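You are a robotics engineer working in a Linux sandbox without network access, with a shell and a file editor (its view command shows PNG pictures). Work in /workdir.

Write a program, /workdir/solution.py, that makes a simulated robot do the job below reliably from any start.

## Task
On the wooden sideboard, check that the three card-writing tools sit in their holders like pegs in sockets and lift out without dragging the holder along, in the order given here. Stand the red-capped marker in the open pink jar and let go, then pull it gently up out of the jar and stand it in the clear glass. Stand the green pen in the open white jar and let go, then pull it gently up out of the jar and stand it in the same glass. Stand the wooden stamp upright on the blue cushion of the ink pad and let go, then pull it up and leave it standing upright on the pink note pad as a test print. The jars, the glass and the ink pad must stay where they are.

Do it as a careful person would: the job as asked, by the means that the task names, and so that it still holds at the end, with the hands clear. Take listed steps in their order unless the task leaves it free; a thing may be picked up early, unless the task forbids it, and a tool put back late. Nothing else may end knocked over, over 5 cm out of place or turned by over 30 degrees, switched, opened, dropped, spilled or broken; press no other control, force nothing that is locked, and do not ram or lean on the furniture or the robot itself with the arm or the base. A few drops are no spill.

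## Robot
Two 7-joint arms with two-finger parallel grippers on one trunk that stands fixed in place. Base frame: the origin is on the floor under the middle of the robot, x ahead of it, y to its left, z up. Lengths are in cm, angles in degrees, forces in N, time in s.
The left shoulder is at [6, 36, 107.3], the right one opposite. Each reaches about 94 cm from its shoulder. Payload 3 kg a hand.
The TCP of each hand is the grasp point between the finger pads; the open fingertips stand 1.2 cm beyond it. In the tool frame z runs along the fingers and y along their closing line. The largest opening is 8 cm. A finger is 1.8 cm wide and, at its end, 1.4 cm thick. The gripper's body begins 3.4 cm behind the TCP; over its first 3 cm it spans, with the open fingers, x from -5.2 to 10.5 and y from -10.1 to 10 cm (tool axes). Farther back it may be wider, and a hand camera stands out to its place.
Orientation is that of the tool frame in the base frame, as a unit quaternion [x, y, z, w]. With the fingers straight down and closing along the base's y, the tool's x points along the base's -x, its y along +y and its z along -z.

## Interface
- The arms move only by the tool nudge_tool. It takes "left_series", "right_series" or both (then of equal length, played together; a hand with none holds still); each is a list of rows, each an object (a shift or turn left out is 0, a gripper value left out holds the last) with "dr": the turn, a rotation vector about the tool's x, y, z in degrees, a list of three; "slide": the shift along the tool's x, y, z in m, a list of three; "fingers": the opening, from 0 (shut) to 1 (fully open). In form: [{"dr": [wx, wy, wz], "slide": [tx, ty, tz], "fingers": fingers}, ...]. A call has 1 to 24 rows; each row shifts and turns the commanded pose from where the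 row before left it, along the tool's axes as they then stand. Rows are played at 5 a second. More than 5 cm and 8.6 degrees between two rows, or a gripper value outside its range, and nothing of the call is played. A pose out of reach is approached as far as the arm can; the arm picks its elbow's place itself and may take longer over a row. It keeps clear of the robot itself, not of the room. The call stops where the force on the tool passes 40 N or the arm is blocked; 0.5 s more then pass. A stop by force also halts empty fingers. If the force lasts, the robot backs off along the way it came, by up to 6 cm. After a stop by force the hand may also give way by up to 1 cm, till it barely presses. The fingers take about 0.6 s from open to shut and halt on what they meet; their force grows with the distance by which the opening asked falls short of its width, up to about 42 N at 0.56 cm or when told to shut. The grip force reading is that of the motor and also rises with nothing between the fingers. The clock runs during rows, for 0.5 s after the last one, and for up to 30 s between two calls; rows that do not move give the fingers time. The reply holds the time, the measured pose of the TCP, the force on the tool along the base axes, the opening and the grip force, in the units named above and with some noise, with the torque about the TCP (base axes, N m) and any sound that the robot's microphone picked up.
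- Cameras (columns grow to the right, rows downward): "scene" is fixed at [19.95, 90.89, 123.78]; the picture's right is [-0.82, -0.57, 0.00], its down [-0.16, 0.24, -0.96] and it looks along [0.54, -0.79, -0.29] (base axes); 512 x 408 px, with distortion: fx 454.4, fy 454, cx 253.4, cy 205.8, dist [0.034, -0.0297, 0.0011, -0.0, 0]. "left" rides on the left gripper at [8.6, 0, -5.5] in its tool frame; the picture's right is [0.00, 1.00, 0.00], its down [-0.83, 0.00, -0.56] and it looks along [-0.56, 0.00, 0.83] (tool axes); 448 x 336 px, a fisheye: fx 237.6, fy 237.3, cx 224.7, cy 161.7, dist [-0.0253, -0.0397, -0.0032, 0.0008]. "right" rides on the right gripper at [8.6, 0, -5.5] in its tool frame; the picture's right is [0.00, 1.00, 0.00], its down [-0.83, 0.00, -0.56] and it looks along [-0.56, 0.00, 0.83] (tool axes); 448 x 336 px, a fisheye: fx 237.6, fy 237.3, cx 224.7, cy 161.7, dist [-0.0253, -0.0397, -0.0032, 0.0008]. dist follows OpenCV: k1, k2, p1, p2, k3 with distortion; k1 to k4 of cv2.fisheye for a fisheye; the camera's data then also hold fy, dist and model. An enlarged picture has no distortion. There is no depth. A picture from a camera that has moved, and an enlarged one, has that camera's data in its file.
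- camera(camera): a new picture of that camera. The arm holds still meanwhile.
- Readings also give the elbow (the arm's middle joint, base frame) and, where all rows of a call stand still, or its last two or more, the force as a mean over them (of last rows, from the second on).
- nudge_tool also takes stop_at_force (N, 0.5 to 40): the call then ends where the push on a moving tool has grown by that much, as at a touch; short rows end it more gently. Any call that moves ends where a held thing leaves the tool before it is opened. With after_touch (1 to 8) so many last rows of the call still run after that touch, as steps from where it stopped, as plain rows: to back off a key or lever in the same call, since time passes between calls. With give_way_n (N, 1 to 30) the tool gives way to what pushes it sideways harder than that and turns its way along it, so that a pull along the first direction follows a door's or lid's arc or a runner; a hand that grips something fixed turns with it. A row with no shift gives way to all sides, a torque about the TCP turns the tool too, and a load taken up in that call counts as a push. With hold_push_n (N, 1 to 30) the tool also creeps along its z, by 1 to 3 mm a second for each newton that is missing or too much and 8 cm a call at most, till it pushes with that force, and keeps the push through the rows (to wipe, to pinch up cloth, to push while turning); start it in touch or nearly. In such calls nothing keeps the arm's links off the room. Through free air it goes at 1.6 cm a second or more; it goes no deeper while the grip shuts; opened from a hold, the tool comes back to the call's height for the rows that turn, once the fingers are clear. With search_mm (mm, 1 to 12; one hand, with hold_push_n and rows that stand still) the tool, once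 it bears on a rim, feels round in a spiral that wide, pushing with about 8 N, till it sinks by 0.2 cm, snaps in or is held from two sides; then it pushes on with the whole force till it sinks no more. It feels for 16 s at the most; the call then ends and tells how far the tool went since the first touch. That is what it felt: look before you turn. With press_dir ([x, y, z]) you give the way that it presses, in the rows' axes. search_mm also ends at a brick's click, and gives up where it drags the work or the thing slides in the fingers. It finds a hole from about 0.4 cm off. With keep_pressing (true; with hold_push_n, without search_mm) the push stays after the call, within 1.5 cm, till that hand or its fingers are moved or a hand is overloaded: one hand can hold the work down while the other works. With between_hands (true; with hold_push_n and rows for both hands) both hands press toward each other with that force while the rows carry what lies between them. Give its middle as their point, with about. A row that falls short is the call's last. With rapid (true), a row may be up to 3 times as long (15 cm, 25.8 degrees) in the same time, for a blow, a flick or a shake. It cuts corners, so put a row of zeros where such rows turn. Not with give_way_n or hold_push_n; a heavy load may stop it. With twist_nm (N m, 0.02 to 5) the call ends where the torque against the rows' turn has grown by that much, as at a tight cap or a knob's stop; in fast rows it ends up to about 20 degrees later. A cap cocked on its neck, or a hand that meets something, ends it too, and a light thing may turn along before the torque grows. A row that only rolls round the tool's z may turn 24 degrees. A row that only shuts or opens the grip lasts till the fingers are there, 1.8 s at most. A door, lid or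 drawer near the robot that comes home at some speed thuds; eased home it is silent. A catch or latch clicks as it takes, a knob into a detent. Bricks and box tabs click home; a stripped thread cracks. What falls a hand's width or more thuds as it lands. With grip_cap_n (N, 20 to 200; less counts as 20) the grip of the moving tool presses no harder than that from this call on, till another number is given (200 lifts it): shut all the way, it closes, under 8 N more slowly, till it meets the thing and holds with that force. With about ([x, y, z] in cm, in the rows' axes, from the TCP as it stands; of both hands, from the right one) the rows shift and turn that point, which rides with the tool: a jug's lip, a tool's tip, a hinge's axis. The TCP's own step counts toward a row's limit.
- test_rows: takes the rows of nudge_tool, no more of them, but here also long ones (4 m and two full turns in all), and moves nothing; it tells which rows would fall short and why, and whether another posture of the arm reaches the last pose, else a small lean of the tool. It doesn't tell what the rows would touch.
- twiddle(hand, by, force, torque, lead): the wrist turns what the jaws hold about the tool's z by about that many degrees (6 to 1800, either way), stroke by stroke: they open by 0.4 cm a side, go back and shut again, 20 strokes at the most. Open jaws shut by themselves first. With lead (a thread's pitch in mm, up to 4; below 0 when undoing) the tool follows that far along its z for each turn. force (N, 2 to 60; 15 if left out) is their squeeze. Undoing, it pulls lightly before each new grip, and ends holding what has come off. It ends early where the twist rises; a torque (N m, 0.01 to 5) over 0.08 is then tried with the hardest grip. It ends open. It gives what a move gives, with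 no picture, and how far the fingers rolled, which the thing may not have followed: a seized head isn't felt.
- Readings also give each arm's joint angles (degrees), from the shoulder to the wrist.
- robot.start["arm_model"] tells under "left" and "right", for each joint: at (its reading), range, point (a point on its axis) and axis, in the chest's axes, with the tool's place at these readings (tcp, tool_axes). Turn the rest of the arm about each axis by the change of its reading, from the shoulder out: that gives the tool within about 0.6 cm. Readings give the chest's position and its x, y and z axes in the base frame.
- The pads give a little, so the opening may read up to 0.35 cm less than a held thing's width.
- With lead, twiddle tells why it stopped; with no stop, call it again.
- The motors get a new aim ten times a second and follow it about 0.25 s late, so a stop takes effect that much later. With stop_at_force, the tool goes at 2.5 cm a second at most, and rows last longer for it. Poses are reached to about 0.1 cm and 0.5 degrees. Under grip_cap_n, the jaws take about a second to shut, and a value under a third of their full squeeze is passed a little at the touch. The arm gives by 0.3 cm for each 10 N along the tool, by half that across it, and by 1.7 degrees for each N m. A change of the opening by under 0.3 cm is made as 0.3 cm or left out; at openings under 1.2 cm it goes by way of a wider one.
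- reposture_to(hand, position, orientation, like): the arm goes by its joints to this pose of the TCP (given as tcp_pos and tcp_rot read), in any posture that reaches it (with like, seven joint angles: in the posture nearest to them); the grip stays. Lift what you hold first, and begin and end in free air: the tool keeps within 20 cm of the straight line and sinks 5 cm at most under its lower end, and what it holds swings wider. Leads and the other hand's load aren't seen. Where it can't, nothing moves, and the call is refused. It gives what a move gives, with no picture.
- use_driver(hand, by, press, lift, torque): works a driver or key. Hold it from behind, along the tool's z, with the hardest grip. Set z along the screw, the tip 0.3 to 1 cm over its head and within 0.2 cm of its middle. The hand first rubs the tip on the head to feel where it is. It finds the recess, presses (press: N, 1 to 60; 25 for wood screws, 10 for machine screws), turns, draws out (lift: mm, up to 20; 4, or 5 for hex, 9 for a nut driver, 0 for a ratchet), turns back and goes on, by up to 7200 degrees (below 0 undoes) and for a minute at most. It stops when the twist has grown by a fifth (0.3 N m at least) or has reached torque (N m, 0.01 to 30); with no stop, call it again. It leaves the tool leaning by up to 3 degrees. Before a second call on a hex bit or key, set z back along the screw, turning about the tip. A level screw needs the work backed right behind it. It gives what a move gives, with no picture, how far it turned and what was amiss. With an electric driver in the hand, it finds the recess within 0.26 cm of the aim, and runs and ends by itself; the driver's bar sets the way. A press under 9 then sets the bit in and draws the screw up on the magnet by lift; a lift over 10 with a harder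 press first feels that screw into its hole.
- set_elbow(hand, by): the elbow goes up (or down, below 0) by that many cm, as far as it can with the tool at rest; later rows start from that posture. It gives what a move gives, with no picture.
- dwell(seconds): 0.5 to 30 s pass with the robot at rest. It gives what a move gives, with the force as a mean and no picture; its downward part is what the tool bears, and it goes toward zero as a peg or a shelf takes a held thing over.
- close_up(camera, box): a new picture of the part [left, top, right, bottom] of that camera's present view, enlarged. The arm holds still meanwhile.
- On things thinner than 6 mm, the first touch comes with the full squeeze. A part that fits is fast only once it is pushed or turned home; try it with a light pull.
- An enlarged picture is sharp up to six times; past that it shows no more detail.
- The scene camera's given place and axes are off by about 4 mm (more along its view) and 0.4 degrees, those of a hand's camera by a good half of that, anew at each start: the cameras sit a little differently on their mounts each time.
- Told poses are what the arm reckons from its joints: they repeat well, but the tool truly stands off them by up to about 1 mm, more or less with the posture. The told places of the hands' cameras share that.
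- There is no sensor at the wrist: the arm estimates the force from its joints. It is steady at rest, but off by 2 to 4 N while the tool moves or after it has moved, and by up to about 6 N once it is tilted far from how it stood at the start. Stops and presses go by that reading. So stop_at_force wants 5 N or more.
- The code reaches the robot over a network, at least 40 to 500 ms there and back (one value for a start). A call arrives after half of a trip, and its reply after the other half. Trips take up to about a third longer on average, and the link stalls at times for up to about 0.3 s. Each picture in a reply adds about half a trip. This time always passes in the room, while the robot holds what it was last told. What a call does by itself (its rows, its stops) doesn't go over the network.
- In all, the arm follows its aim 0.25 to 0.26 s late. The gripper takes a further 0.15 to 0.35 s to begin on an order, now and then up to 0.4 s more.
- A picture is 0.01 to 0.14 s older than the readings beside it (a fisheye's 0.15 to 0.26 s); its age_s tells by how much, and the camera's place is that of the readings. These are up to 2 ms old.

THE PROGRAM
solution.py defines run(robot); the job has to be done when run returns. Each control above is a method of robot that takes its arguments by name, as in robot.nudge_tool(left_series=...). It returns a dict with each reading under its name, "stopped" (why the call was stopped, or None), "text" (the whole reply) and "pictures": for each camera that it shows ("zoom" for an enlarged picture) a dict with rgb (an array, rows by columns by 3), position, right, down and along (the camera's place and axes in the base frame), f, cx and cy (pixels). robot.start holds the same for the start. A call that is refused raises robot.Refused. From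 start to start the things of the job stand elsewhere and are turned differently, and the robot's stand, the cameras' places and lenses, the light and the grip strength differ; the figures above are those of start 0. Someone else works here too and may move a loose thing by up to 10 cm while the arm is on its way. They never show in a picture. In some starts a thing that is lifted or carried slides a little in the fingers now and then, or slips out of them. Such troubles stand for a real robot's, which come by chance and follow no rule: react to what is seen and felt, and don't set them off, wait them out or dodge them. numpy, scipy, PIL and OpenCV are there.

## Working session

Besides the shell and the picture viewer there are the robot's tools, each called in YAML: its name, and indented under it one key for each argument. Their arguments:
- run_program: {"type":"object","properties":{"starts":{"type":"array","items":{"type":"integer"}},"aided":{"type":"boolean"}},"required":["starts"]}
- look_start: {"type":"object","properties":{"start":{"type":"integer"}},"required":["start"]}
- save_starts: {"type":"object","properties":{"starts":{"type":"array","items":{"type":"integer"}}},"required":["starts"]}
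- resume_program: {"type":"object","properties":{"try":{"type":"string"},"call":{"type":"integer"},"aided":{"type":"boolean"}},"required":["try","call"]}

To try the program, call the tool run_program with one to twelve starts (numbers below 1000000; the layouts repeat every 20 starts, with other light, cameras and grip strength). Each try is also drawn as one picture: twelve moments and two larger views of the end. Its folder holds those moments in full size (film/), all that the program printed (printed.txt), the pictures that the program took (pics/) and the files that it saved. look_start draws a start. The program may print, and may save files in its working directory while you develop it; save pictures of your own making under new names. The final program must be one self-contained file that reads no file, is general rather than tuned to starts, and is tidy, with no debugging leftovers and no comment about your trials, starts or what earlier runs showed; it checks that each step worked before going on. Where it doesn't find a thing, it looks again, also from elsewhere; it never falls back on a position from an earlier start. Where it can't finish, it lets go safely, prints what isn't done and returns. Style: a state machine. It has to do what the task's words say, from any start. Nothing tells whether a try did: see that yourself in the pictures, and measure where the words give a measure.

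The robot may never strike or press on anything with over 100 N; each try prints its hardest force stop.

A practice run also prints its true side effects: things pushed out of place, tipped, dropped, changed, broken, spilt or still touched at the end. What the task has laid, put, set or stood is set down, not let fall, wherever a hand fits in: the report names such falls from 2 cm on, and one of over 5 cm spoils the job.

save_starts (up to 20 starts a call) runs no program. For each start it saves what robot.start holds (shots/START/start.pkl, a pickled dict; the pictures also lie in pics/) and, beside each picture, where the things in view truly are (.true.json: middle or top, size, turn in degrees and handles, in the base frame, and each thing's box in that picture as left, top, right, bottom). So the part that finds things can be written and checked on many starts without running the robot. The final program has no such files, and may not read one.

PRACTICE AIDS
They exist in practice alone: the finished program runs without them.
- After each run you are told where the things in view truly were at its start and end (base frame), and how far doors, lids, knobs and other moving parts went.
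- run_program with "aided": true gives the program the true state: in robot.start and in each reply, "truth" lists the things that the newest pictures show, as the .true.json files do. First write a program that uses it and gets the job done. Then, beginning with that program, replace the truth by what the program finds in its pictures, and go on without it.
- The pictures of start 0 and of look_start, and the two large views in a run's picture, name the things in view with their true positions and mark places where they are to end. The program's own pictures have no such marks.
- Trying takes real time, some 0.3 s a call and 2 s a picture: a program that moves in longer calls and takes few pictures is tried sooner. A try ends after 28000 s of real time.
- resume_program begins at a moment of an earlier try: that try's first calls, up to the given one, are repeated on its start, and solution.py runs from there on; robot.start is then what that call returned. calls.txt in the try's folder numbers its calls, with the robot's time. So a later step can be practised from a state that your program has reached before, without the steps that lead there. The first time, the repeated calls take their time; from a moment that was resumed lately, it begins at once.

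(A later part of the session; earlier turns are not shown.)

```bash
cd /workdir; cat src/1_* src/2_* src/3_*
```

```text
"""Tries a marker, a pen and a stamp in their holders on a sideboard.

Each tool is set into its first holder, let go, looked at, pulled out again and left in its
second one. Things are found by fitting their outlines to the camera pictures; grips and paths
are chosen with a model of the arms and of all that stands on the sideboard.

Lengths are in cm and angles in degrees. Poses are 4 x 4 matrices in the base frame, and most
functions take whole stacks of them.
"""
import collections
import copy
import enum
import itertools
from dataclasses import dataclass, field

import cv2
import numpy as np
from scipy.spatial.transform import Rotation

# ---------------------------------------------------------------------------------- geometry

X, Y, Z = np.eye(3)


def norm(v):
    return np.linalg.norm(v, axis=-1)


def unit(v):
    return v / (norm(v)[..., None] + 1e-12)


def ramp(value, low, high):
    return np.clip((value - low) / (high - low), 0, 1)


def compass(degrees):
    """Level unit vectors with these bearings."""
    a = np.radians(degrees)
    return np.stack([np.cos(a), np.sin(a), 0 * a], -1)


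def bearing_of(v):
    return np.degrees(np.arctan2(v[..., 1], v[..., 0]))


def pose(position=(0, 0, 0), rotation=np.eye(3)):
    position = np.asarray(position, float)
    out = np.zeros(np.broadcast_shapes(position.shape[:-1], rotation.shape[:-2]) + (4, 4))
    out[..., :3, :3], out[..., :3, 3], out[..., 3, 3] = rotation, position, 1
    return out


def rotation(vector):
    """Rotation matrices for rotation vectors."""
    vector = np.asarray(vector, float)
    matrices = Rotation.from_rotvec(vector.reshape(-1, 3), degrees=True).as_matrix()
    return matrices.reshape(vector.shape + (3,))


def rotation_vector(matrix):
    vectors = Rotation.from_matrix(matrix.reshape(-1, 3, 3)).as_rotvec(degrees=True)
    return vectors.reshape(matrix.shape[:-1])


def turn(axis, degrees):
    return pose(rotation=rotation(np.asarray(degrees, float)[..., None] * axis))


def aimed(position, direction):
    """Poses whose z is swung from the vertical to this direction by the shortest way."""
    direction = unit(direction)
    angle = np.degrees(np.arccos(np.clip(direction[..., 2:], -1, 1)))
    return pose(position, rotation(unit(np.cross(Z, direction) + 1e-9 * X) * angle))


def origin(poses):
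    return poses[..., :3, 3]


def axis_of(poses):
    return poses[..., :3, 2]


def shifted(poses, by):
    return pose(origin(poses) + by, poses[..., :3, :3])


def inverse(poses):
    back = poses[..., :3, :3].swapaxes(-1, -2)
    return pose(-(back @ poses[..., :3, 3:])[..., 0], back)


def carry(poses, points):
    """Points (..., m, 3) given in the frames of the poses, in the base frame."""
    return points @ poses[..., :3, :3].swapaxes(-1, -2) + poses[..., None, :3, 3]


def blend(start, end, fractions):
    """Poses on the straight way from start to end."""
    fractions = np.asarray(fractions, float)[:, None]
    swing = rotation_vector(end[:3, :3] @ start[:3, :3].T)
    return pose(origin(start) + fractions * (origin(end) - origin(start)),
                rotation(fractions * swing) @ start[:3, :3])


def apart(a, b):
    """The distance and the angle between two poses."""
    swing = rotation_vector(a[..., :3, :3] @ b[..., :3, :3].swapaxes(-1, -2))
    return norm(origin(a) - origin(b)), norm(swing)


def grid(*ranges):
    """All combinations of the values, as one array for each range."""
    return [g.ravel() for g in np.meshgrid(*ranges, indexing="ij")]


# -------------------------------------------------------------------------------- the things

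COLOURS = ("red", "white", "green", "dark", "blue", "pink", "wood", "grey", "bare", "light", "any")
FIXED, FACING, MIRRORED = range(3)


def edge(colour, point, along, depth, radius=0.0, half=(0, 0, 0), frame=FIXED):
    """One sample of an outline. Seen from the camera, the colour lies left of along, up to the given depth.

    The outline of a solid depends on where it is seen from. So the point is pushed outward by a
    radius, or to the corner of a box with these half sizes. A FACING sample is given with x toward
    the camera; so is a MIRRORED one, but with x away from a camera that lies below it.
    """
    return [*point, *along, *half, radius, depth, frame, COLOURS.index(colour)]


def midpoints(low, high, step):
    count = max(1, round((high - low) / step))
    return low + (np.arange(count) + 0.5) * (high - low) / count


def flanks(colour, bottom, top, radius, top_radius=None, step=0.5):
    """Both sides of a cylinder or cone about z."""
    heights = midpoints(bottom, top, step)
    radii = np.interp(heights, (bottom, top), (radius, top_radius or radius))
    return [edge(colour, Z * height, Z * sign, r, r) for height, r in zip(heights, radii) for sign in (-1, 1)]


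def arc(colour, height, radius, first, last, step=12, depth=2.0, sense=1, frame=MIRRORED):
    """A part of a circle about z, between two angles from the way to the camera."""
    return [edge(colour, radius * compass(angle) + Z * height, sense * compass(angle + 90), depth, frame=frame)
            for angle in midpoints(first, last, step)]


def end_face(colour, height, outward, radius, depth=2.0):
    return arc(colour, height, radius, 90 * outward + 15, 90 * outward + 165, 30, depth)


def band(colour, height, outward, radius):
    """Where a colour ends along a cylinder."""
    return arc(colour, height, radius, -45, 45, 30, sense=-outward, frame=FACING)


def rim(colour, height, radius, width):
    """A thin line round z that stands out against both of its sides."""
    return [sample for sense in (1, -1)
            for sample in arc(colour, height, radius + sense * width / 2, 0, 360, 12, width / 2, sense)]


def dome(colour, height, radius):
    """The upper half of a ball."""
    return [edge(colour, Z * height, np.sin(a) * unit(Z - X) - np.cos(a) * Y, radius, radius, frame=MIRRORED)
            for a in np.radians(midpoints(-90, 90, 15))]


def block(colour, centre, half, step=0.8):
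    """The outline of a box; with no thickness, that of its top."""
    return [edge(colour, centre + offset * along, sign * along, min(half[:2]), half=half * (1 - along))
            for along, reach in zip((X, Y, Z), half) if reach
            for offset in midpoints(-reach, reach, step) for sign in (-1, 1)]


@dataclass
class Model:
    """The looks and the shape of a thing, in a frame whose z runs along its axis."""
    outline: list
    key: tuple                # a colour, and a point of the thing that has it
    cylinders: list           # radius, bottom, top
    boxes: list = ()          # centre, half sizes
    symmetry: float = 0       # the turn after which it looks the same on the table; 0 for any
    restings: tuple = (pose(),)      # the poses in which it can rest on the origin, the usual one first
    floor: float = 0.0        # holders: the height at which a tool stands in or on it,
    mouth: float = 0.0        # the inner radius at the rim
    bore: float = 0.0         # and that at the floor,
    opaque: float = 0.0       # and up to where it hides what stands in it

    def __post_init__(self):
        self.outline = np.array(self.outline, float)

    @property
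    def radius(self):
        return self.cylinders[0][0]

    @property
    def bottom(self):
        return self.cylinders[0][1]

    @property
    def top(self):
        return self.cylinders[0][2]

    def balls(self):
        """Balls (x, y, z, radius) that fill the thing out."""
        balls = [[0, 0, z, r] for r, low, high in self.cylinders
                 for z in np.linspace(low + r, high - r, 2 + int((high - low) / 1.2))]
        for centre, half in self.boxes:
            r = half[2]
            xs, ys = grid(*(np.linspace(r - h, h - r, 1 + int(h / r)) for h in half[:2]))
            balls += [[centre[0] + x, centre[1] + y, centre[2], r] for x, y in zip(xs, ys)]
        return np.array(balls, float)

    def distance(self, points):
        """The signed distance from the thing of points in its own frame."""
        radial = np.hypot(points[..., 0], points[..., 1])
        excess = [np.stack([radial - r, np.abs(points[..., 2] - (low + high) / 2) - (high - low) / 2], -1)
                  for r, low, high in self.cylinders]
        excess += [np.abs(points - centre) - half for centre, half in self.boxes]
        return np.min([norm(np.maximum(e, 0)) + np.minimum(e.max(-1), 0) for e in excess], 0)

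    def gap(self, balls):
        """The least distance from the thing of each set of balls in its own frame."""
        return (self.distance(balls[..., :3]) - balls[..., 3]).min(-1)


JAR = Model(
    arc("white", 6.9, 2.58, 90, 270) + rim("light", 6.9, 2.44, 0.28) + flanks("white", 4.6, 5.6, 3.0, step=0.2)
    + flanks("any", 0.4, 4.6, 3.0) + arc("any", 0.1, 2.9, -78, 78),
    ("white", Z * 5.6), [(3.0, 0, 6.9)], floor=0.4, mouth=2.3, bore=2.7, opaque=6.9)
MODELS = {
    "marker": Model(
        flanks("red", -6.7, -6.0, 0.85) + flanks("white", -5.8, 1.7, 0.87) + flanks("red", 2.3, 6.6, 0.9)
        + end_face("red", -6.75, -1, 0.78, 0.4) + end_face("red", 6.72, 1, 0.82)
        + band("white", -5.95, -1, 0.87) + band("white", 1.87, 1, 0.87) + band("red", 2.12, -1, 0.9),
        ("red", Z * 4.4), [(0.9, -6.75, 6.75)], symmetry=360, restings=(aimed(Z * 0.9, X),)),
    "pen": Model(
        flanks("green", -6.0, 2.2, 0.5) + flanks("dark", 2.4, 5.4, 0.5) + flanks("any", 5.6, 6.6, 0.3, 0.15)
        + end_face("green", -6.2, -1, 0.42) + band("green", 2.3, 1, 0.5) + band("dark", 5.5, 1, 0.4),
        ("green", Z * -3.0), [(0.5, -7.1, 7.1)], symmetry=360, restings=(aimed(Z * 0.5, X),)),
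    "stamp": Model(
        block("wood", Z * 1.17, (3.1, 1.45, 0.85), 0.5) + flanks("wood", 2.9, 4.1, 0.74)
        + flanks("wood", 4.1, 6.0, 0.74, 1.42, 0.4) + dome("wood", 6.25, 1.42),
        ("wood", Z * 6.2), [(0.7, 0, 7.7), (1.42, 4.86, 7.7)], [(Z * 1.05, (3.1, 1.45, 1.05))], symmetry=360,
        restings=(pose(), aimed(Z * 1.45, X) @ turn(Z, 90), aimed(Z * 3.65, X - 0.38 * Z))),
    "pink jar": JAR,
    "white jar": JAR,
    "glass": Model(
        rim("any", 9.1, 3.9, 0.3) + flanks("grey", 1.2, 4.5, 3.5, 3.6) + flanks("any", 4.5, 9.0, 3.8, 4.0, 0.9)
        + arc("grey", 1.1, 3.55, -78, 78) + arc("grey", 4.55, 3.42, 102, 258),
        ("grey", Z * 2.8), [(4.0, 0, 9.2)], floor=1.2, mouth=3.7, bore=3.2, opaque=4.5),
    "ink pad": Model(
        block("blue", Z * 1.3, (4.85, 2.95, 0)) + block("dark", np.array([0, 7.2, 0.4]), (5.3, 3.4, 0), 1.6),
        ("blue", Z * 1.4), [], [(Z * 0.8, (5.5, 3.6, 0.8)), (np.array([0, 7.2, 0.4]), (5.5, 3.6, 0.4))],
        symmetry=360, floor=1.4),
    "note pad": Model(
        block("pink", Z * 0.95, (3.8, 3.8, 0)), ("pink", Z * 1.0), [], [(Z * 0.5, (3.8, 3.8, 0.5))],
        symmetry=90, floor=1.0),
}


@dataclass
class Sideboard:
    """The top of the sideboard. Its frame lies on the back edge, with x toward the wall."""
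    frame: np.ndarray
    ends: tuple
    HEIGHT = 82.0
    DEPTH = 44.4
    WALL = 2.5       # the least room behind the back edge
    REACH = 85.0     # the far end lies beyond the arms' reach

    @property
    def height(self):
        return self.frame[2, 3]

    @property
    def bearing(self):
        return bearing_of(self.frame[:3, 0])

    def local(self, points):
        return (points - origin(self.frame)) @ self.frame[:3, :3]

    def inset(self, points):
        """How far inside the edges of the top the points lie, seen from above."""
        x, y, _ = np.moveaxis(self.local(points), -1, 0)
        return np.min([-x, x + self.DEPTH, y - self.ends[0], self.ends[1] - y], 0)

    def spots(self, step):
        x, y = grid(np.arange(-self.DEPTH, 0, step), np.arange(*self.ends, step))
        return carry(self.frame, np.stack([x, y, 0 * x], -1))


# ---------------------------------------------------------------------------------- the arms

PAD = 0.3            # the middle of the finger pads, beyond the TCP
FINGERTIPS = np.array([[x, y, 1.2] for x in (-0.9, 0.9) for y in (-1, 1)])
PALM = np.array(
    [[x, y, -4.3, 0.9] for x in (-1.0, 1.0) for y in np.linspace(-9.2, 9.2, 13)]
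    + [[0, y, z, r] for z, r in ((-6.4, 2.5), (-8.6, 2.9)) for y in np.linspace(-7.6, 7.6, 7)]
    + [[-4.3, y, z, 1.1] for y in (-1.6, 0, 1.6) for z in (-5.2, -7.6)]
    + [[9.3, 0, -6.6, 2.1], [6.8, 0, -7.9, 1.0], [4.8, 0, -8.9, 1.0]]
    + [[0, 0, -13, 4.8], [0, 6.3, -12.7, 3.2], [0, -7, -11.5, 2.5], [0, 0, -18, 4.8], [0, 0, -23, 4.8]])
HAND_ROUGHLY = np.array([[0, 0, -5, 11.5], [0, 0, -19, 8], [0, 0, 5, 8]])
FINGER_EDGE = np.array([[0.76, 2.79, -1.97], [0.61, 1.74, -0.21], [0.61, 1.7, 1.24],      # round its bright part,
                        [0.61, 1.15, 1.28], [0.61, 1.13, -0.25], [-1.19, 1.13, -0.25]])   # from the pad's face
CAMERA = pose([8.6, 0, -5.5], rotation(Y * -34.2))


def hand_balls(opening):
    """Balls (x, y, z, radius) that fill out the hand, in the tool frame."""
    finger = np.array([[x, y, z, 0.55] for x in (-0.35, 0.35) for y in (0.55, 0.9) for z in (0.65, -0.3)]
                      + [[0, 1.4, -1.4, 0.9], [0, 1.8, -2.6, 1.0]]) + [0, opening / 2, 0, 0]
    return np.vstack([finger, finger * [1, -1, 1, 1], PALM])


def carry_balls(poses, balls):
    centres = carry(poses, balls[:, :3])
    return np.concatenate([centres, np.broadcast_to(balls[:, 3:], centres.shape[:-1] + (1,))], -1)


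class Arm:
    """The kinematics of one arm, for stacks of joint angles."""

    def __init__(self, name, start):
        model = start["arm_model"][name]
        chest, axes = np.array(start["chest position"]), np.array(start["chest axes"])
        self.name = name
        self.at = np.array(model["at"])
        self.low, self.high = np.array(model["range"]).T
        self.axes = unit(np.array(model["axis"]) @ axes)
        self.points = chest + np.array(model["point"]) @ axes
        tool_axes = Rotation.from_matrix((np.array(model["tool_axes"]) @ axes).T).as_matrix()
        self.tool = pose(chest + np.array(model["tcp"]) @ axes, tool_axes)
        self.shoulder = self.points[0]
        self.crosses = np.cross(np.eye(3), self.axes[:, None])

    def chain(self, joints):
        """The tool poses, and the joints' points and axes."""
        angles = np.radians(joints - self.at)[..., None, None]
        turned, shift = np.eye(3), np.zeros(joints.shape[:-1] + (3,))
        points, axes = [], []
        for i, k in enumerate(self.crosses):
            a = angles[..., i, :, :]
            points.append(turned @ self.points[i] + shift)
            turned = turned @ (np.eye(3) + np.sin(a) * k + (1 - np.cos(a)) * (k @ k))
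            axes.append(turned @ self.axes[i])
            shift = points[-1] - turned @ self.points[i]
        return pose(shift, turned) @ self.tool, np.stack(points, -2), np.stack(axes, -2)

    def balls(self, joints):
        """Balls that fill out the arm from the upper arm to the wrist."""
        _, points, axes = self.chain(joints)
        shoulder, upper, elbow, wrist, hub = (points[..., i, :] for i in (1, 2, 3, 4, 6))
        back = axes[..., 4, :] * np.sign(self.axes[4] @ (self.points[3] - self.points[4]))
        side = axes[..., 5, :]
        parts = [((shoulder + upper) / 2, 7), (upper, 6.5), (elbow + 4 * side, 6.5), (elbow - 4 * side, 6.5)]
        parts += [(wrist + d * back, 5.6) for d in (22, 29, 36)]
        parts += [(wrist + d * back + s * side, r) for d, s, r in
                  ((0, 0, 5.2), (0, 4, 5), (0, 8, 5), (7, 7.5, 4), (14, 6, 4.2))]
        return np.stack([np.concatenate([c, np.full(c.shape[:-1] + (1,), r)], -1) for c, r in parts], -2)

    def follow(self, goals, joints, rounds=12, relax=0.0):
        """The joint angles for the goals, from near the given ones, and which goals are met.

        With relax the spare freedom is used to come to an easy, elbow-up posture.
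        """
        easy = np.array([0, 0, 1, 0, 1, 0, 0])
        for left in range(rounds, -1, -1):
            tool, points, axes = self.chain(joints)
            swing = rotation_vector(goals[:, :3, :3] @ tool[:, :3, :3].swapaxes(1, 2))
            error = np.hstack([(origin(goals) - origin(tool)) / 25, np.radians(swing)])
            if left == 0:
                return joints, (norm(error[:, :3]) < 0.1 / 25) & (norm(swing) < 0.5)
            jacobian = np.concatenate([np.cross(axes, origin(tool)[:, None] - points) / 25, axes], -1)
            strain = ramp(joints, self.high - 35, self.high) - ramp(-joints, -self.low - 35, -self.low)
            drift = -(relax if left > 4 else 0) * (easy * np.radians(joints) * 0.4 + strain)
            error *= np.minimum(1, 0.6 / (norm(error)[:, None] + 1e-9))
            error -= np.einsum("nji,nj->ni", jacobian, drift)
            square = jacobian.swapaxes(1, 2) @ jacobian + 0.002 * np.eye(6)
            step = (jacobian @ np.linalg.solve(square, error[..., None]))[..., 0] + drift
            joints = np.clip(joints + np.degrees(step), self.low + 3, self.high - 3)

    def solve(self, goals):
        """Easy joint angles for the goals, and which goals are met."""
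        wrist = origin(goals) - 21 * axis_of(goals) - self.shoulder
        stretch = ramp(norm(wrist), 40, 80)
        joints = np.zeros((len(goals), 7))
        joints[:, 0] = np.degrees(np.arctan2(wrist[:, 1], wrist[:, 0])) * np.sign(self.axes[0, 2])
        joints[:, 1], joints[:, 3], joints[:, 5] = 60 * stretch - 5, 140 - 85 * stretch, 45
        tool, _, axes = self.chain(joints)
        wanted = rotation(np.degrees(np.cross(axis_of(goals), axis_of(tool)))) @ goals[:, :3, :3]
        roll = (rotation_vector(wanted @ tool[:, :3, :3].swapaxes(1, 2)) * axes[:, 6]).sum(1)
        middle = (self.low[6] + self.high[6]) / 2
        joints[:, 6] = np.clip((roll - middle + 180) % 360 + middle - 180, self.low[6], self.high[6])
        return self.follow(goals, joints, rounds=22, relax=0.3)

    def slack(self, joints):
        """How far the postures are from the joints' limits and from a stretched elbow."""
        room = np.minimum(joints - self.low, self.high - joints).min(-1)
        return np.minimum(room, joints[..., 3] - 24)
```

```bash
cd /workdir; cat src/4_* src/6_*
```

```text
# ------------------------------------------------------------------------------------ vision

RANDOM = np.random.default_rng(0)
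WOOD = np.array([0.25, -0.05, -0.2])      # the logarithms of its red, green and blue, in neutral light


class View:
    """A picture, its camera, and how strongly each pixel shows each of the COLOURS.

    Colours are judged against the wood around them, which cancels the light and the colour cast.
    """

    def __init__(self, picture, robot_balls, correction=0.0):
        self.picture = picture
        self.eye = np.array(picture["position"], float) + correction
        self.axes = np.array([picture["right"], picture["down"], picture["along"]], float)
        self.rgb = np.asarray(picture["rgb"], np.float32)
        self.rows, self.columns = self.rgb.shape[:2]
        self.logs = np.log(cv2.GaussianBlur(self.rgb, (0, 0), 0.7) + 4)
        self.clear = self.unblocked(robot_balls)
        self.maps = None

    def project(self, points):
        local = (points - self.eye) @ self.axes.T
        x, y, z = local[..., 0], local[..., 1], local[..., 2]
        k, radius = self.picture.get("dist"), np.hypot(x, y) + 1e-9
        if self.picture.get("model") == "fisheye":
            t = np.arctan2(radius, z)
            scale = t * np.polyval([k[3], k[2], k[1], k[0], 1], t * t) / radius
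            x, y, ahead = x * scale, y * scale, t < 1.03
        else:
            ahead = z > 0.6 * radius
            x, y = x / np.maximum(z, 1e-3), y / np.maximum(z, 1e-3)
            if k is not None:
                r2 = x * x + y * y
                scale = np.polyval([k[4], k[1], k[0], 1], r2)
                x, y = (x * scale + 2 * k[2] * x * y + k[3] * (r2 + 2 * x * x),
                        y * scale + 2 * k[3] * x * y + k[2] * (r2 + 2 * y * y))
        f = self.picture["f"]
        pixels = np.stack([self.picture["cx"] + f * x, self.picture["cy"] + self.picture.get("fy", f) * y], -1)
        return np.where(ahead[..., None], pixels, -1e4).astype(np.float32)

    def unblocked(self, balls):
        """1 where the balls don't hide the view."""
        mask = np.ones((self.rows, self.columns), np.float32)
        distances = norm(balls[:, :3] - self.eye)
        for pixel, radius, distance in zip(self.project(balls[:, :3]), balls[:, 3], distances):
            if distance > radius + 4.5 and pixel[0] > -1e4:
                size = self.picture["f"] * (radius * 1.1 + 0.4) / np.sqrt(distance ** 2 - radius ** 2)
                cv2.circle(mask, (int(pixel[0]), int(pixel[1])), int(size), 0, -1)
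        return mask

    def behind(self, balls):
        """This view, less what the balls hide."""
        view = copy.copy(self)
        view.clear = self.clear * self.unblocked(balls)
        return view

    @staticmethod
    def pick(image, pixels):
        flat = pixels.reshape(-1, 2)
        block = np.resize(flat, (len(flat) // 1024 + 1, 1024, 2))
        values = cv2.remap(image, block, None, cv2.INTER_LINEAR)
        return values.reshape(-1, *image.shape[2:])[:len(flat)].reshape(pixels.shape[:-1] + image.shape[2:])

    def sees(self, pixels):
        return self.pick(self.clear, pixels) > 0.99

    def shows(self, colour, pixels):
        """How strongly the pixels show the colours with these indices."""
        return self.pick(self.maps, pixels + np.multiply.outer(colour, [0, self.rows]).astype(np.float32))

    def colour_at(self, colour, points):
        """How strongly the points show the named colour, and whether they are seen."""
        pixels = self.project(points)
        seen = self.sees(pixels)
        return self.shows(COLOURS.index(colour), pixels) * seen, seen

    @staticmethod
    def tones(logs):
        """Lightness, redness and yellowness."""
        return logs.mean(-1), logs[..., 0] - logs[..., 1], logs[..., 1] - logs[..., 2]

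    def wood(self, table_spots):
        """For each pixel, the colour of the bare top around it, with its shade and sheen."""
        pixels = self.project(table_spots)
        pixels = pixels[self.sees(pixels)]
        logs = self.pick(cv2.blur(self.logs, (3, 3)), pixels)
        _, red, yellow = self.tones(logs)
        bare = (red > 0.1) & (red < 0.5) & (yellow > -0.02) & (yellow < 0.4)
        if bare.sum() < 20:
            return np.median(self.logs) + WOOD
        bare = (np.abs(red - np.median(red[bare])) < 0.16) & (np.abs(yellow - np.median(yellow[bare])) < 0.18)
        rows, columns = grid((np.arange(21) + 0.5) * self.rows / 21, (np.arange(28) + 0.5) * self.columns / 28)
        nearest = np.argsort(norm(np.stack([columns, rows], -1)[:, None] - pixels[bare]), 1)[:, :50]
        return cv2.resize(np.median(logs[bare][nearest], 1).reshape(21, 28, 3), (self.columns, self.rows))

    def classify(self, table_spots):
        light, red, yellow = self.tones(self.logs - self.wood(table_spots))
        neutral = ramp(-red, 0.05, 0.14) * ramp(red, -0.5, -0.38) * ramp(-yellow, -0.08, 0) * ramp(yellow, -0.4, -0.28)
        burnt = ramp(self.rgb[..., 0], 225, 245)
        maps = {
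            "red": ramp(red, 0.12, 0.38),
            "white": np.maximum(neutral, burnt * ramp(-yellow, -0.05, 0.03)) * ramp(light, 0.05, 0.45),
            "green": ramp(-red - 0.7 * np.maximum(yellow, 0), 0.08, 0.22) * ramp(yellow, -0.04, 0.08),
            "dark": neutral * ramp(-light, -0.45, -0.15),
            "blue": ramp(-red, 0.15, 0.3) * ramp(-yellow, 0.22, 0.36),
            "pink": np.maximum(ramp(-yellow, 0.03, 0.12) * ramp(red, -0.26, -0.16), burnt) * ramp(light, 0.15, 0.45),
            "wood": ramp(yellow, 0.06, 0.15) * ramp(-yellow, -0.52, -0.4) * ramp(red, -0.17, -0.1) * ramp(light, -1.3, -0.9),
            "grey": neutral * ramp(light, -0.5, -0.1),
            "bare": ramp(-np.abs(red), -0.2, -0.1) * ramp(-np.abs(yellow), -0.25, -0.15),
            "light": 2 * light,
            "any": 0 * light,
        }
        self.maps = np.vstack([maps[colour] for colour in COLOURS]).astype(np.float32)
        return self

    def trace(self, outline, poses):
        """The outline's points and outward normals at these poses, and how little each is foreshortened."""
        point, along, half, radius, _, frame, _ = np.split(outline, [3, 6, 9, 10, 11, 12], 1)
        eye = carry(inverse(poses), self.eye[None])
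        facing = unit(eye * [1, 1, 0])
        forward = facing * np.where((frame == MIRRORED) & (eye[..., 2:] < point[:, 2:]), -1, 1)
        point, along = (np.where(frame == FIXED, v, v[:, :1] * forward + v[:, 1:2] * np.cross(Z, facing) + v * Z)
                        for v in (point, along))
        normal = np.cross(along, unit(eye - point))
        corner = half * np.sign(normal)
        underside = (corner[..., 2:] < 0) & (eye[..., 2:] < 0)      # a box's colour doesn't go on under it
        point = point + radius * unit(normal) + np.where(underside, corner * [1, -1, 1], corner)
        return carry(poses, point), unit(normal) @ poses[:, :3, :3].swapaxes(1, 2), norm(normal)

    def match(self, outline, poses, spread):
        """For each pose and outline sample: its colour contrast, its edge strength, its weight, and if it is seen."""
        depth, colour = outline[:, 10, None], outline[:, 12]
        point, normal, weight = self.trace(outline, poses)
        spread = max(spread, 1.5 * norm(origin(poses) - self.eye).min() / self.picture["f"])
        inner, outer = self.project(point - np.minimum(spread, depth) * normal), self.project(point + spread * normal)
        contrast = np.clip(self.shows(colour, inner) - self.shows(colour, outer), -1, 1)
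        step = norm(self.pick(self.logs, inner) - self.pick(self.logs, outer))
        return contrast, step / (step + 0.3), weight, self.sees(inner) & self.sees(outer)


def agreement(views, outline, poses, spread):
    """How well the outline at each pose agrees with the views: in colour, in edges, and how much is seen."""
    contrast, edges, weight, seen = map(np.array, zip(*(view.match(outline, poses, spread) for view in views)))

    def mean(values, chosen):
        weights = weight * seen * chosen
        return (values * weights).sum((0, 2)) / np.maximum(weights.sum((0, 2)), 0.45 * chosen.sum() + 1e-9)

    colours = outline[:, 12]
    return (mean(contrast, colours != COLOURS.index("any")), mean(edges, colours >= 0),
            ((weight * seen).sum(2) / weight.sum(2)).sum(0))


def fit(views, outline, guess, about, freedom, penalty=None):
    """The pose near the guess that agrees best with the views, by the cross-entropy method.

    freedom holds the likely shifts along and turns about the axes of the frame about.
    """
    freedom = np.asarray(freedom, float)
    mean, scatter = np.zeros(6), np.eye(6)

    def moved(steps):
        steps = steps * freedom
        return about @ pose(steps[..., :3], rotation(steps[..., 3:])) @ inverse(about) @ guess

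    for spread in np.maximum(0.7 * freedom[:3].max() * 0.85 ** np.arange(14), 0.1):
        steps = mean + RANDOM.standard_normal((240, 6)) @ scatter.T
        poses = moved(steps)
        colour, edges, _ = agreement(views, outline, poses, spread)
        score = colour + 0.7 * edges - 0.004 * (steps ** 2 * (freedom > 0)).sum(1)
        best = steps[np.argsort((penalty(poses) if penalty else 0) - score)[:24]]
        covariance = 0.7 * np.cov(best.T) + 0.3 * scatter @ scatter.T
        mean, scatter = best.mean(0), np.linalg.cholesky(covariance + 1e-6 * np.eye(6))
    return moved(mean)


def mount_error(view, hand, opening):
    """How far a hand's camera sits off its given place, in the tool frame, from where it shows the fingers."""
    light, error = view.logs.mean(-1), np.zeros(3)
    for step, count, spread in ((0.1, 9, 2.0), (0.025, 5, 1.2)):
        errors = error + step * np.stack(grid(*[np.arange(-count, count + 1)] * 3), -1)
        scores = 0
        for side in (-1, 1):
            corners = carry(hand, (FINGER_EDGE + Y * opening / 2) * [1, side, 1])
            samples = np.linspace(corners[:-1], corners[1:], 8)[1:-1]
            inward = unit(np.diff(view.project(corners), axis=0))[:, ::-1] * np.float32([side, -side]) * spread
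            pixels = view.project(samples - (errors @ hand[:3, :3].T)[:, None, None])
            scores = scores + np.tanh(view.pick(light, pixels + inward) - view.pick(light, pixels - inward)).mean((1, 2))
        error = errors[scores.argmax()]
    return error if scores.max() > 0.6 else np.zeros(3)


def aim_error(view, known):
    """How far a fixed camera seems to sit off its given place, from where it shows things at known poses."""
    errors = 0.1 * np.stack(grid(*[np.arange(-18, 19)] * 2), -1) @ view.axes[:2]
    scores = sum(np.add(*agreement([view], MODELS[name].outline, shifted(where, -errors), 0.3)[:2])
                 for name, where in known.items())
    return errors[np.argmax(scores - 0.05 * norm(errors))]


def find_sideboard(views):
    """Finds the back edge and the near end of the top, where its wood gives way to what is darker."""
    def drop(points, outward, spread):
        total, count = 0, 0
        for view in views:
            inner, outer = (view.project(points + d * outward) for d in (-spread, spread))
            seen = view.sees(inner) & view.sees(outer)
            inside, outside = view.pick(view.logs, inner), view.pick(view.logs, outer)
            _, red, yellow = view.tones(inside)
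            wooden = ramp(red, 0.1, 0.18) * ramp(yellow, 0, 0.06)
            total = total + (seen * wooden * np.clip(inside[..., 0] - outside[..., 0], -0.4, 0.4)).sum(-1)
            count = count + seen.sum(-1)
        return total, count

    def best_line(bearings, distances, spread):
        bearings, distances = grid(bearings, distances)
        normal, along = compass(bearings)[:, None], compass(bearings + 90)[:, None]
        points = normal * distances[:, None, None] + along * np.arange(-120, 120, 4.0)[:, None] + Z * Sideboard.HEIGHT
        total, count = drop(points, normal, spread)
        best = np.argmax(total / (count + 30))
        return bearings[best], distances[best]

    bearing, distance = best_line(np.arange(-70, 71, 1.5), np.arange(65, 125, 1.0), 1.2)
    bearing, distance = best_line(bearing + np.arange(-2, 2.1, 0.25), distance + np.arange(-2, 2.1, 0.25), 0.4)
    frame = turn(Z, bearing) @ pose([distance, 0, Sideboard.HEIGHT])
    ends = np.arange(0, 110, 0.5)
    lines = ends[:, None, None] * Y - np.arange(1, Sideboard.DEPTH - 1, 1.5)[:, None] * X
    total, count = drop(carry(frame, lines), frame[:3, 1], 1.0)
    return Sideboard(frame, (-Sideboard.REACH, ends[np.argmax(total / (count + 15))]))


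# ---------------------------------------------------------------------------- finding things

FAINT = 0.4          # the score under which a thing counts as not seen,
CLEAR = 0.6          # and that over which it counts as plainly seen
NEAR = 17.0          # how far around its last place a thing is looked for first


@dataclass
class Sighting:
    pose: np.ndarray
    holder: str = None
    score: float = 0.0
    seen: float = 0.0       # how many views of the whole outline the score rests on


def unhidden(views, world, name):
    """The views, less what other things hide of this one, or, for the glass, show through it."""
    point = origin(world.poses[name])
    solid = set(world.poses) & set(TOOLS + JARS) - {name, world.inside.get(name)}
    return [view.behind(np.vstack([np.zeros((0, 4))] + [
        carry_balls(world.poses[other], MODELS[other].balls()) for other in solid
        if name == "glass" or norm(origin(world.poses[other]) - view.eye) < norm(point - view.eye) - 2])) for view in views]


def bare_outline(world, name, where, holder):
    """The part of a thing's outline that its holder leaves in sight."""
    outline = MODELS[name].outline
    if holder not in CUPS:
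        return outline
    return outline[carry(where, outline[:, :3])[:, 2] > world.board.height + MODELS[holder].opaque + 0.3]


def graded(views, world, name, where, holder):
    colour, edges, seen = agreement(views, bare_outline(world, name, where, holder), where[None], 0.5)
    return Sighting(where, holder, colour[0] + 0.3 * edges[0], seen[0])


def at_rest(world, name, where, holder):
    """The pose, set squarely down, of a thing that rests on one level, so that a single view can tell it; else None."""
    if name not in TOOLS:
        return where
    levels = world.level(carry(where, MODELS[name].balls()[:, :3]))
    if holder in CUPS or np.ptp(levels) > 0.1:
        return None
    for resting in MODELS[name].restings:
        pointer = 0 if axis_of(resting)[2] > 0.9 else 2
        yaw = bearing_of(where[:3, pointer]) - bearing_of(resting[:3, pointer])
        rest = pose([*origin(where)[:2], levels[0]]) @ turn(Z, yaw) @ resting
        rolled = name not in STICKS and abs(rest[:3, 0] @ where[:3, 0]) < 0.9
        if axis_of(rest) @ axis_of(where) > 0.98 and apart(rest, where)[0] < 1.5 and not rolled:
            return rest
    return None


def pad_under(world, name, where):
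    """The pad on whose cushion or paper the stamp stands upright, if any."""
    if name == "stamp" and axis_of(where)[2] > 0.97:
        for pad in set(PADS) & set(world.poses):
            if (np.abs(origin(inverse(world.poses[pad]) @ where)[:2]) < (2.2, 1.6 if pad == "ink pad" else 2.2)).all():
                return pad
    return None


def refined(views, world, name, where, holder, slack):
    """The best sighting within about slack of this pose."""
    model = MODELS[name]
    outline, rest = bare_outline(world, name, where, holder), at_rest(world, name, where, holder)
    if holder in CUPS:
        cup, base = MODELS[holder], origin(world.poses[holder])

        def misfit(poses):
            foot = foot_of(name, poses) - base
            mouth = foot + axis_of(poses) * ((cup.top - foot[:, 2]) / axis_of(poses)[:, 2])[:, None]
            return 0.3 * ((foot[:, 2] - cup.floor) ** 2 + np.maximum(norm(foot[:, :2]) + model.radius - cup.bore - 0.5, 0) ** 2
                          + np.maximum(norm(mouth[:, :2]) + model.radius - cup.mouth, 0) ** 2)

        about = where @ pose(outline[:, :3].mean(0))
        best = fit(views, outline, where, about, slack * np.array([1, 1, 0.5, 9, 9, 0]), misfit)
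    elif len(views) > 1 and rest is None:
        best = fit(views, outline, where, where, slack * np.array([1, 1, 1, 9, 9, 9 * (name not in STICKS)]))
    else:
        freedom = slack * np.array([1, 1, 0, 0, 0, 12 * bool(model.symmetry)])
        best = fit(views, outline, where if rest is None else rest, pose(origin(where)), freedom)
    return graded(views, world, name, best, holder if holder in CUPS else pad_under(world, name, best))


def rough_scores(views, outline, poses):
    return np.concatenate([np.dot((1, 0.3), agreement(views, outline, block, 0.7)[:2])
                           for block in np.array_split(poses, 1 + len(poses) // 4000)])


def poses_on_top(views, world, name, spots, resting):
    """The poses, resting this way, that put the thing's key colour on a spot where the views show it."""
    model = MODELS[name]
    colour, point = model.key[0], carry(resting, model.key[1][None])[0]
    if name in CUPS:
        return pose(spots)
    if name in TOOLS:
        spots = np.column_stack([spots[:, :2], world.level(spots)])

    def shown(points):
        strength, seen = np.sum([view.colour_at(colour, points + Z * point[2]) for view in views], 0)
        return strength / np.maximum(seen, 1)

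    hint = shown(spots)
    spots, hint = spots[hint > 0.2], hint[hint > 0.2]
    hint -= 0.6 * shown(spots[:, None] + 7.5 * compass(np.arange(0, 360, 60))).mean(1)
    turns = turn(Z, np.arange(0, model.symmetry, 12)) @ pose(-point * [1, 1, 0]) @ resting
    return (pose(spots[np.argsort(-hint)[:700]])[:, None] @ turns).reshape(-1, 4, 4)


def on_top(views, world, name, spots, avoid):
    """The likeliest sightings of the thing on the top, clear of the cups and of the places to avoid."""
    model, guesses = MODELS[name], []
    for resting in model.restings:
        poses = poses_on_top(views, world, name, spots, resting)
        for place in [origin(world.poses[cup]) for cup in CUPS if cup in world.poses and cup != name] + list(avoid):
            poses = poses[norm((origin(poses) - place)[:, :2]) > (5.0 if name in CUPS else 3.3)]
        scores = rough_scores(views, model.outline[::3], poses) if len(poses) else []
        for _ in range(min(3, len(poses))):
            guess = poses[scores.argmax()]
            guesses.append((scores.max(), guess))
            distance = norm(origin(poses) - origin(guess))
            scores[(distance < 2.5) & ((axis_of(poses) @ axis_of(guess)) > 0.8)] = 0
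    least = max([0.1] + [0.7 * score for score, _ in guesses])
    return [refined(views, world, name, guess, None, 0.7) for score, guess in guesses if score > least]


def in_cup(views, world, name, holder):
    """The likeliest sightings of a stick in the cup, one for either end up."""
    cup, base, radius = MODELS[holder], origin(world.poses[holder]), MODELS[name].radius
    low, high, out = grid(np.arange(0, 360, 45), np.arange(0, 360, 15), (0.4, 0.9))
    upright = standing(name, base + (cup.bore - radius) * compass(low) + Z * cup.floor,
                       base + out[:, None] * (cup.mouth - radius) * compass(high) + Z * cup.top)
    found = []
    for poses in (upright, upright @ turn(Y, 180)):
        scores = rough_scores(views, bare_outline(world, name, poses[0], holder), poses)
        if scores.max() > 0.2:
            found.append(refined(views, world, name, poses[scores.argmax()], holder, 0.5))
    return found


def best_sighting(views, world, name, avoid=()):
    """Where the views show the thing most likely: near its last place or, with none, anywhere on the sideboard."""
    last = world.poses.get(name)

    def distance(points):
        return np.zeros(points.shape[:-1]) if last is None else norm((points - origin(last))[..., :2])

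    spots = world.board.spots(0.6)
    found = on_top(views, world, name, spots[distance(spots) < NEAR], avoid)
    if last is not None:
        found.append(refined(views, world, name, last, world.inside[name], 0.7))
    for cup in CUPS:
        if name in STICKS and cup in world.poses and distance(origin(world.poses[cup])) < NEAR:
            found += in_cup(views, world, name, cup)

    def merit(one):
        tipped = name == "stamp" and abs(axis_of(one.pose)[2] - (1 if last is None else axis_of(last)[2])) > 0.5
        return one.score - 0.012 * distance(origin(one.pose)) - 0.08 * tipped

    return max(found, key=merit, default=Sighting(pose()))


def redness(views, where):
    """How much redder than its neck the label of a jar is."""
    values = []
    for view in views:
        around = compass(bearing_of(view.eye - origin(where)) + np.linspace(-55, 55, 12))
        label, neck = (view.project(origin(where) + radius * around + np.array(heights)[:, None, None] * Z)
                       for radius, heights in ((3.0, (1.4, 2.2, 3.0, 3.8)), (2.6, (5.9, 6.4))))
        if view.sees(label).mean() > 0.6 and view.sees(neck).mean() > 0.6:
            label, neck = (np.median(view.tones(view.pick(view.logs, p[view.sees(p)]))[1]) for p in (label, neck))
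            values.append(label - neck)
    return np.mean(values) if values else 0.1


def in_hand(views, load, hand):
    """The hand's pose on its load that the views show. The believed one is kept unless another fits clearly better."""
    outline, believed = MODELS[load.name].outline, load.pose(hand)
    along = axis_of(believed @ load.handle.frames[0])
    across = unit(np.cross(hand[:3, 1], along))
    pinch = pose(origin(hand) + PAD * axis_of(hand), np.column_stack([across, np.cross(along, across), along]))

    def settled(guess, freedom):
        best = fit(views, outline, guess, pinch, freedom)
        return np.dot((1, 0.5), agreement(views, outline, best[None], 0.15)[:2])[0], best

    slides, tilts = grid(np.arange(-10, 10.1, 0.5) * (1 if load.name in STICKS else 0.1), np.arange(-48, 49, 4))
    others = pinch @ turn(Y, tilts) @ pose(np.outer(slides, Z)) @ inverse(pinch) @ believed
    rival = others[np.argmax(rough_scores(views, outline, others) - 0.03 * np.abs(slides) - 0.003 * np.abs(tilts))]
    freedom = [0.25, 0.06, 0.5, 0.6, 4, 0] if load.name in STICKS else [0.25, 0.06, 0.4, 2.5, 4, 4]
    kept, _ = settled(believed, [0.06, 0.06, 0.1, 0.4, 0.5, 0.5])
    score, best = max(settled(believed, freedom), settled(rival, freedom), key=lambda result: result[0])
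    if score < max(CLEAR, kept + 0.06):
        return load.hand
    return inverse(best @ turn(Y, 180 * load.flipped)) @ hand
```

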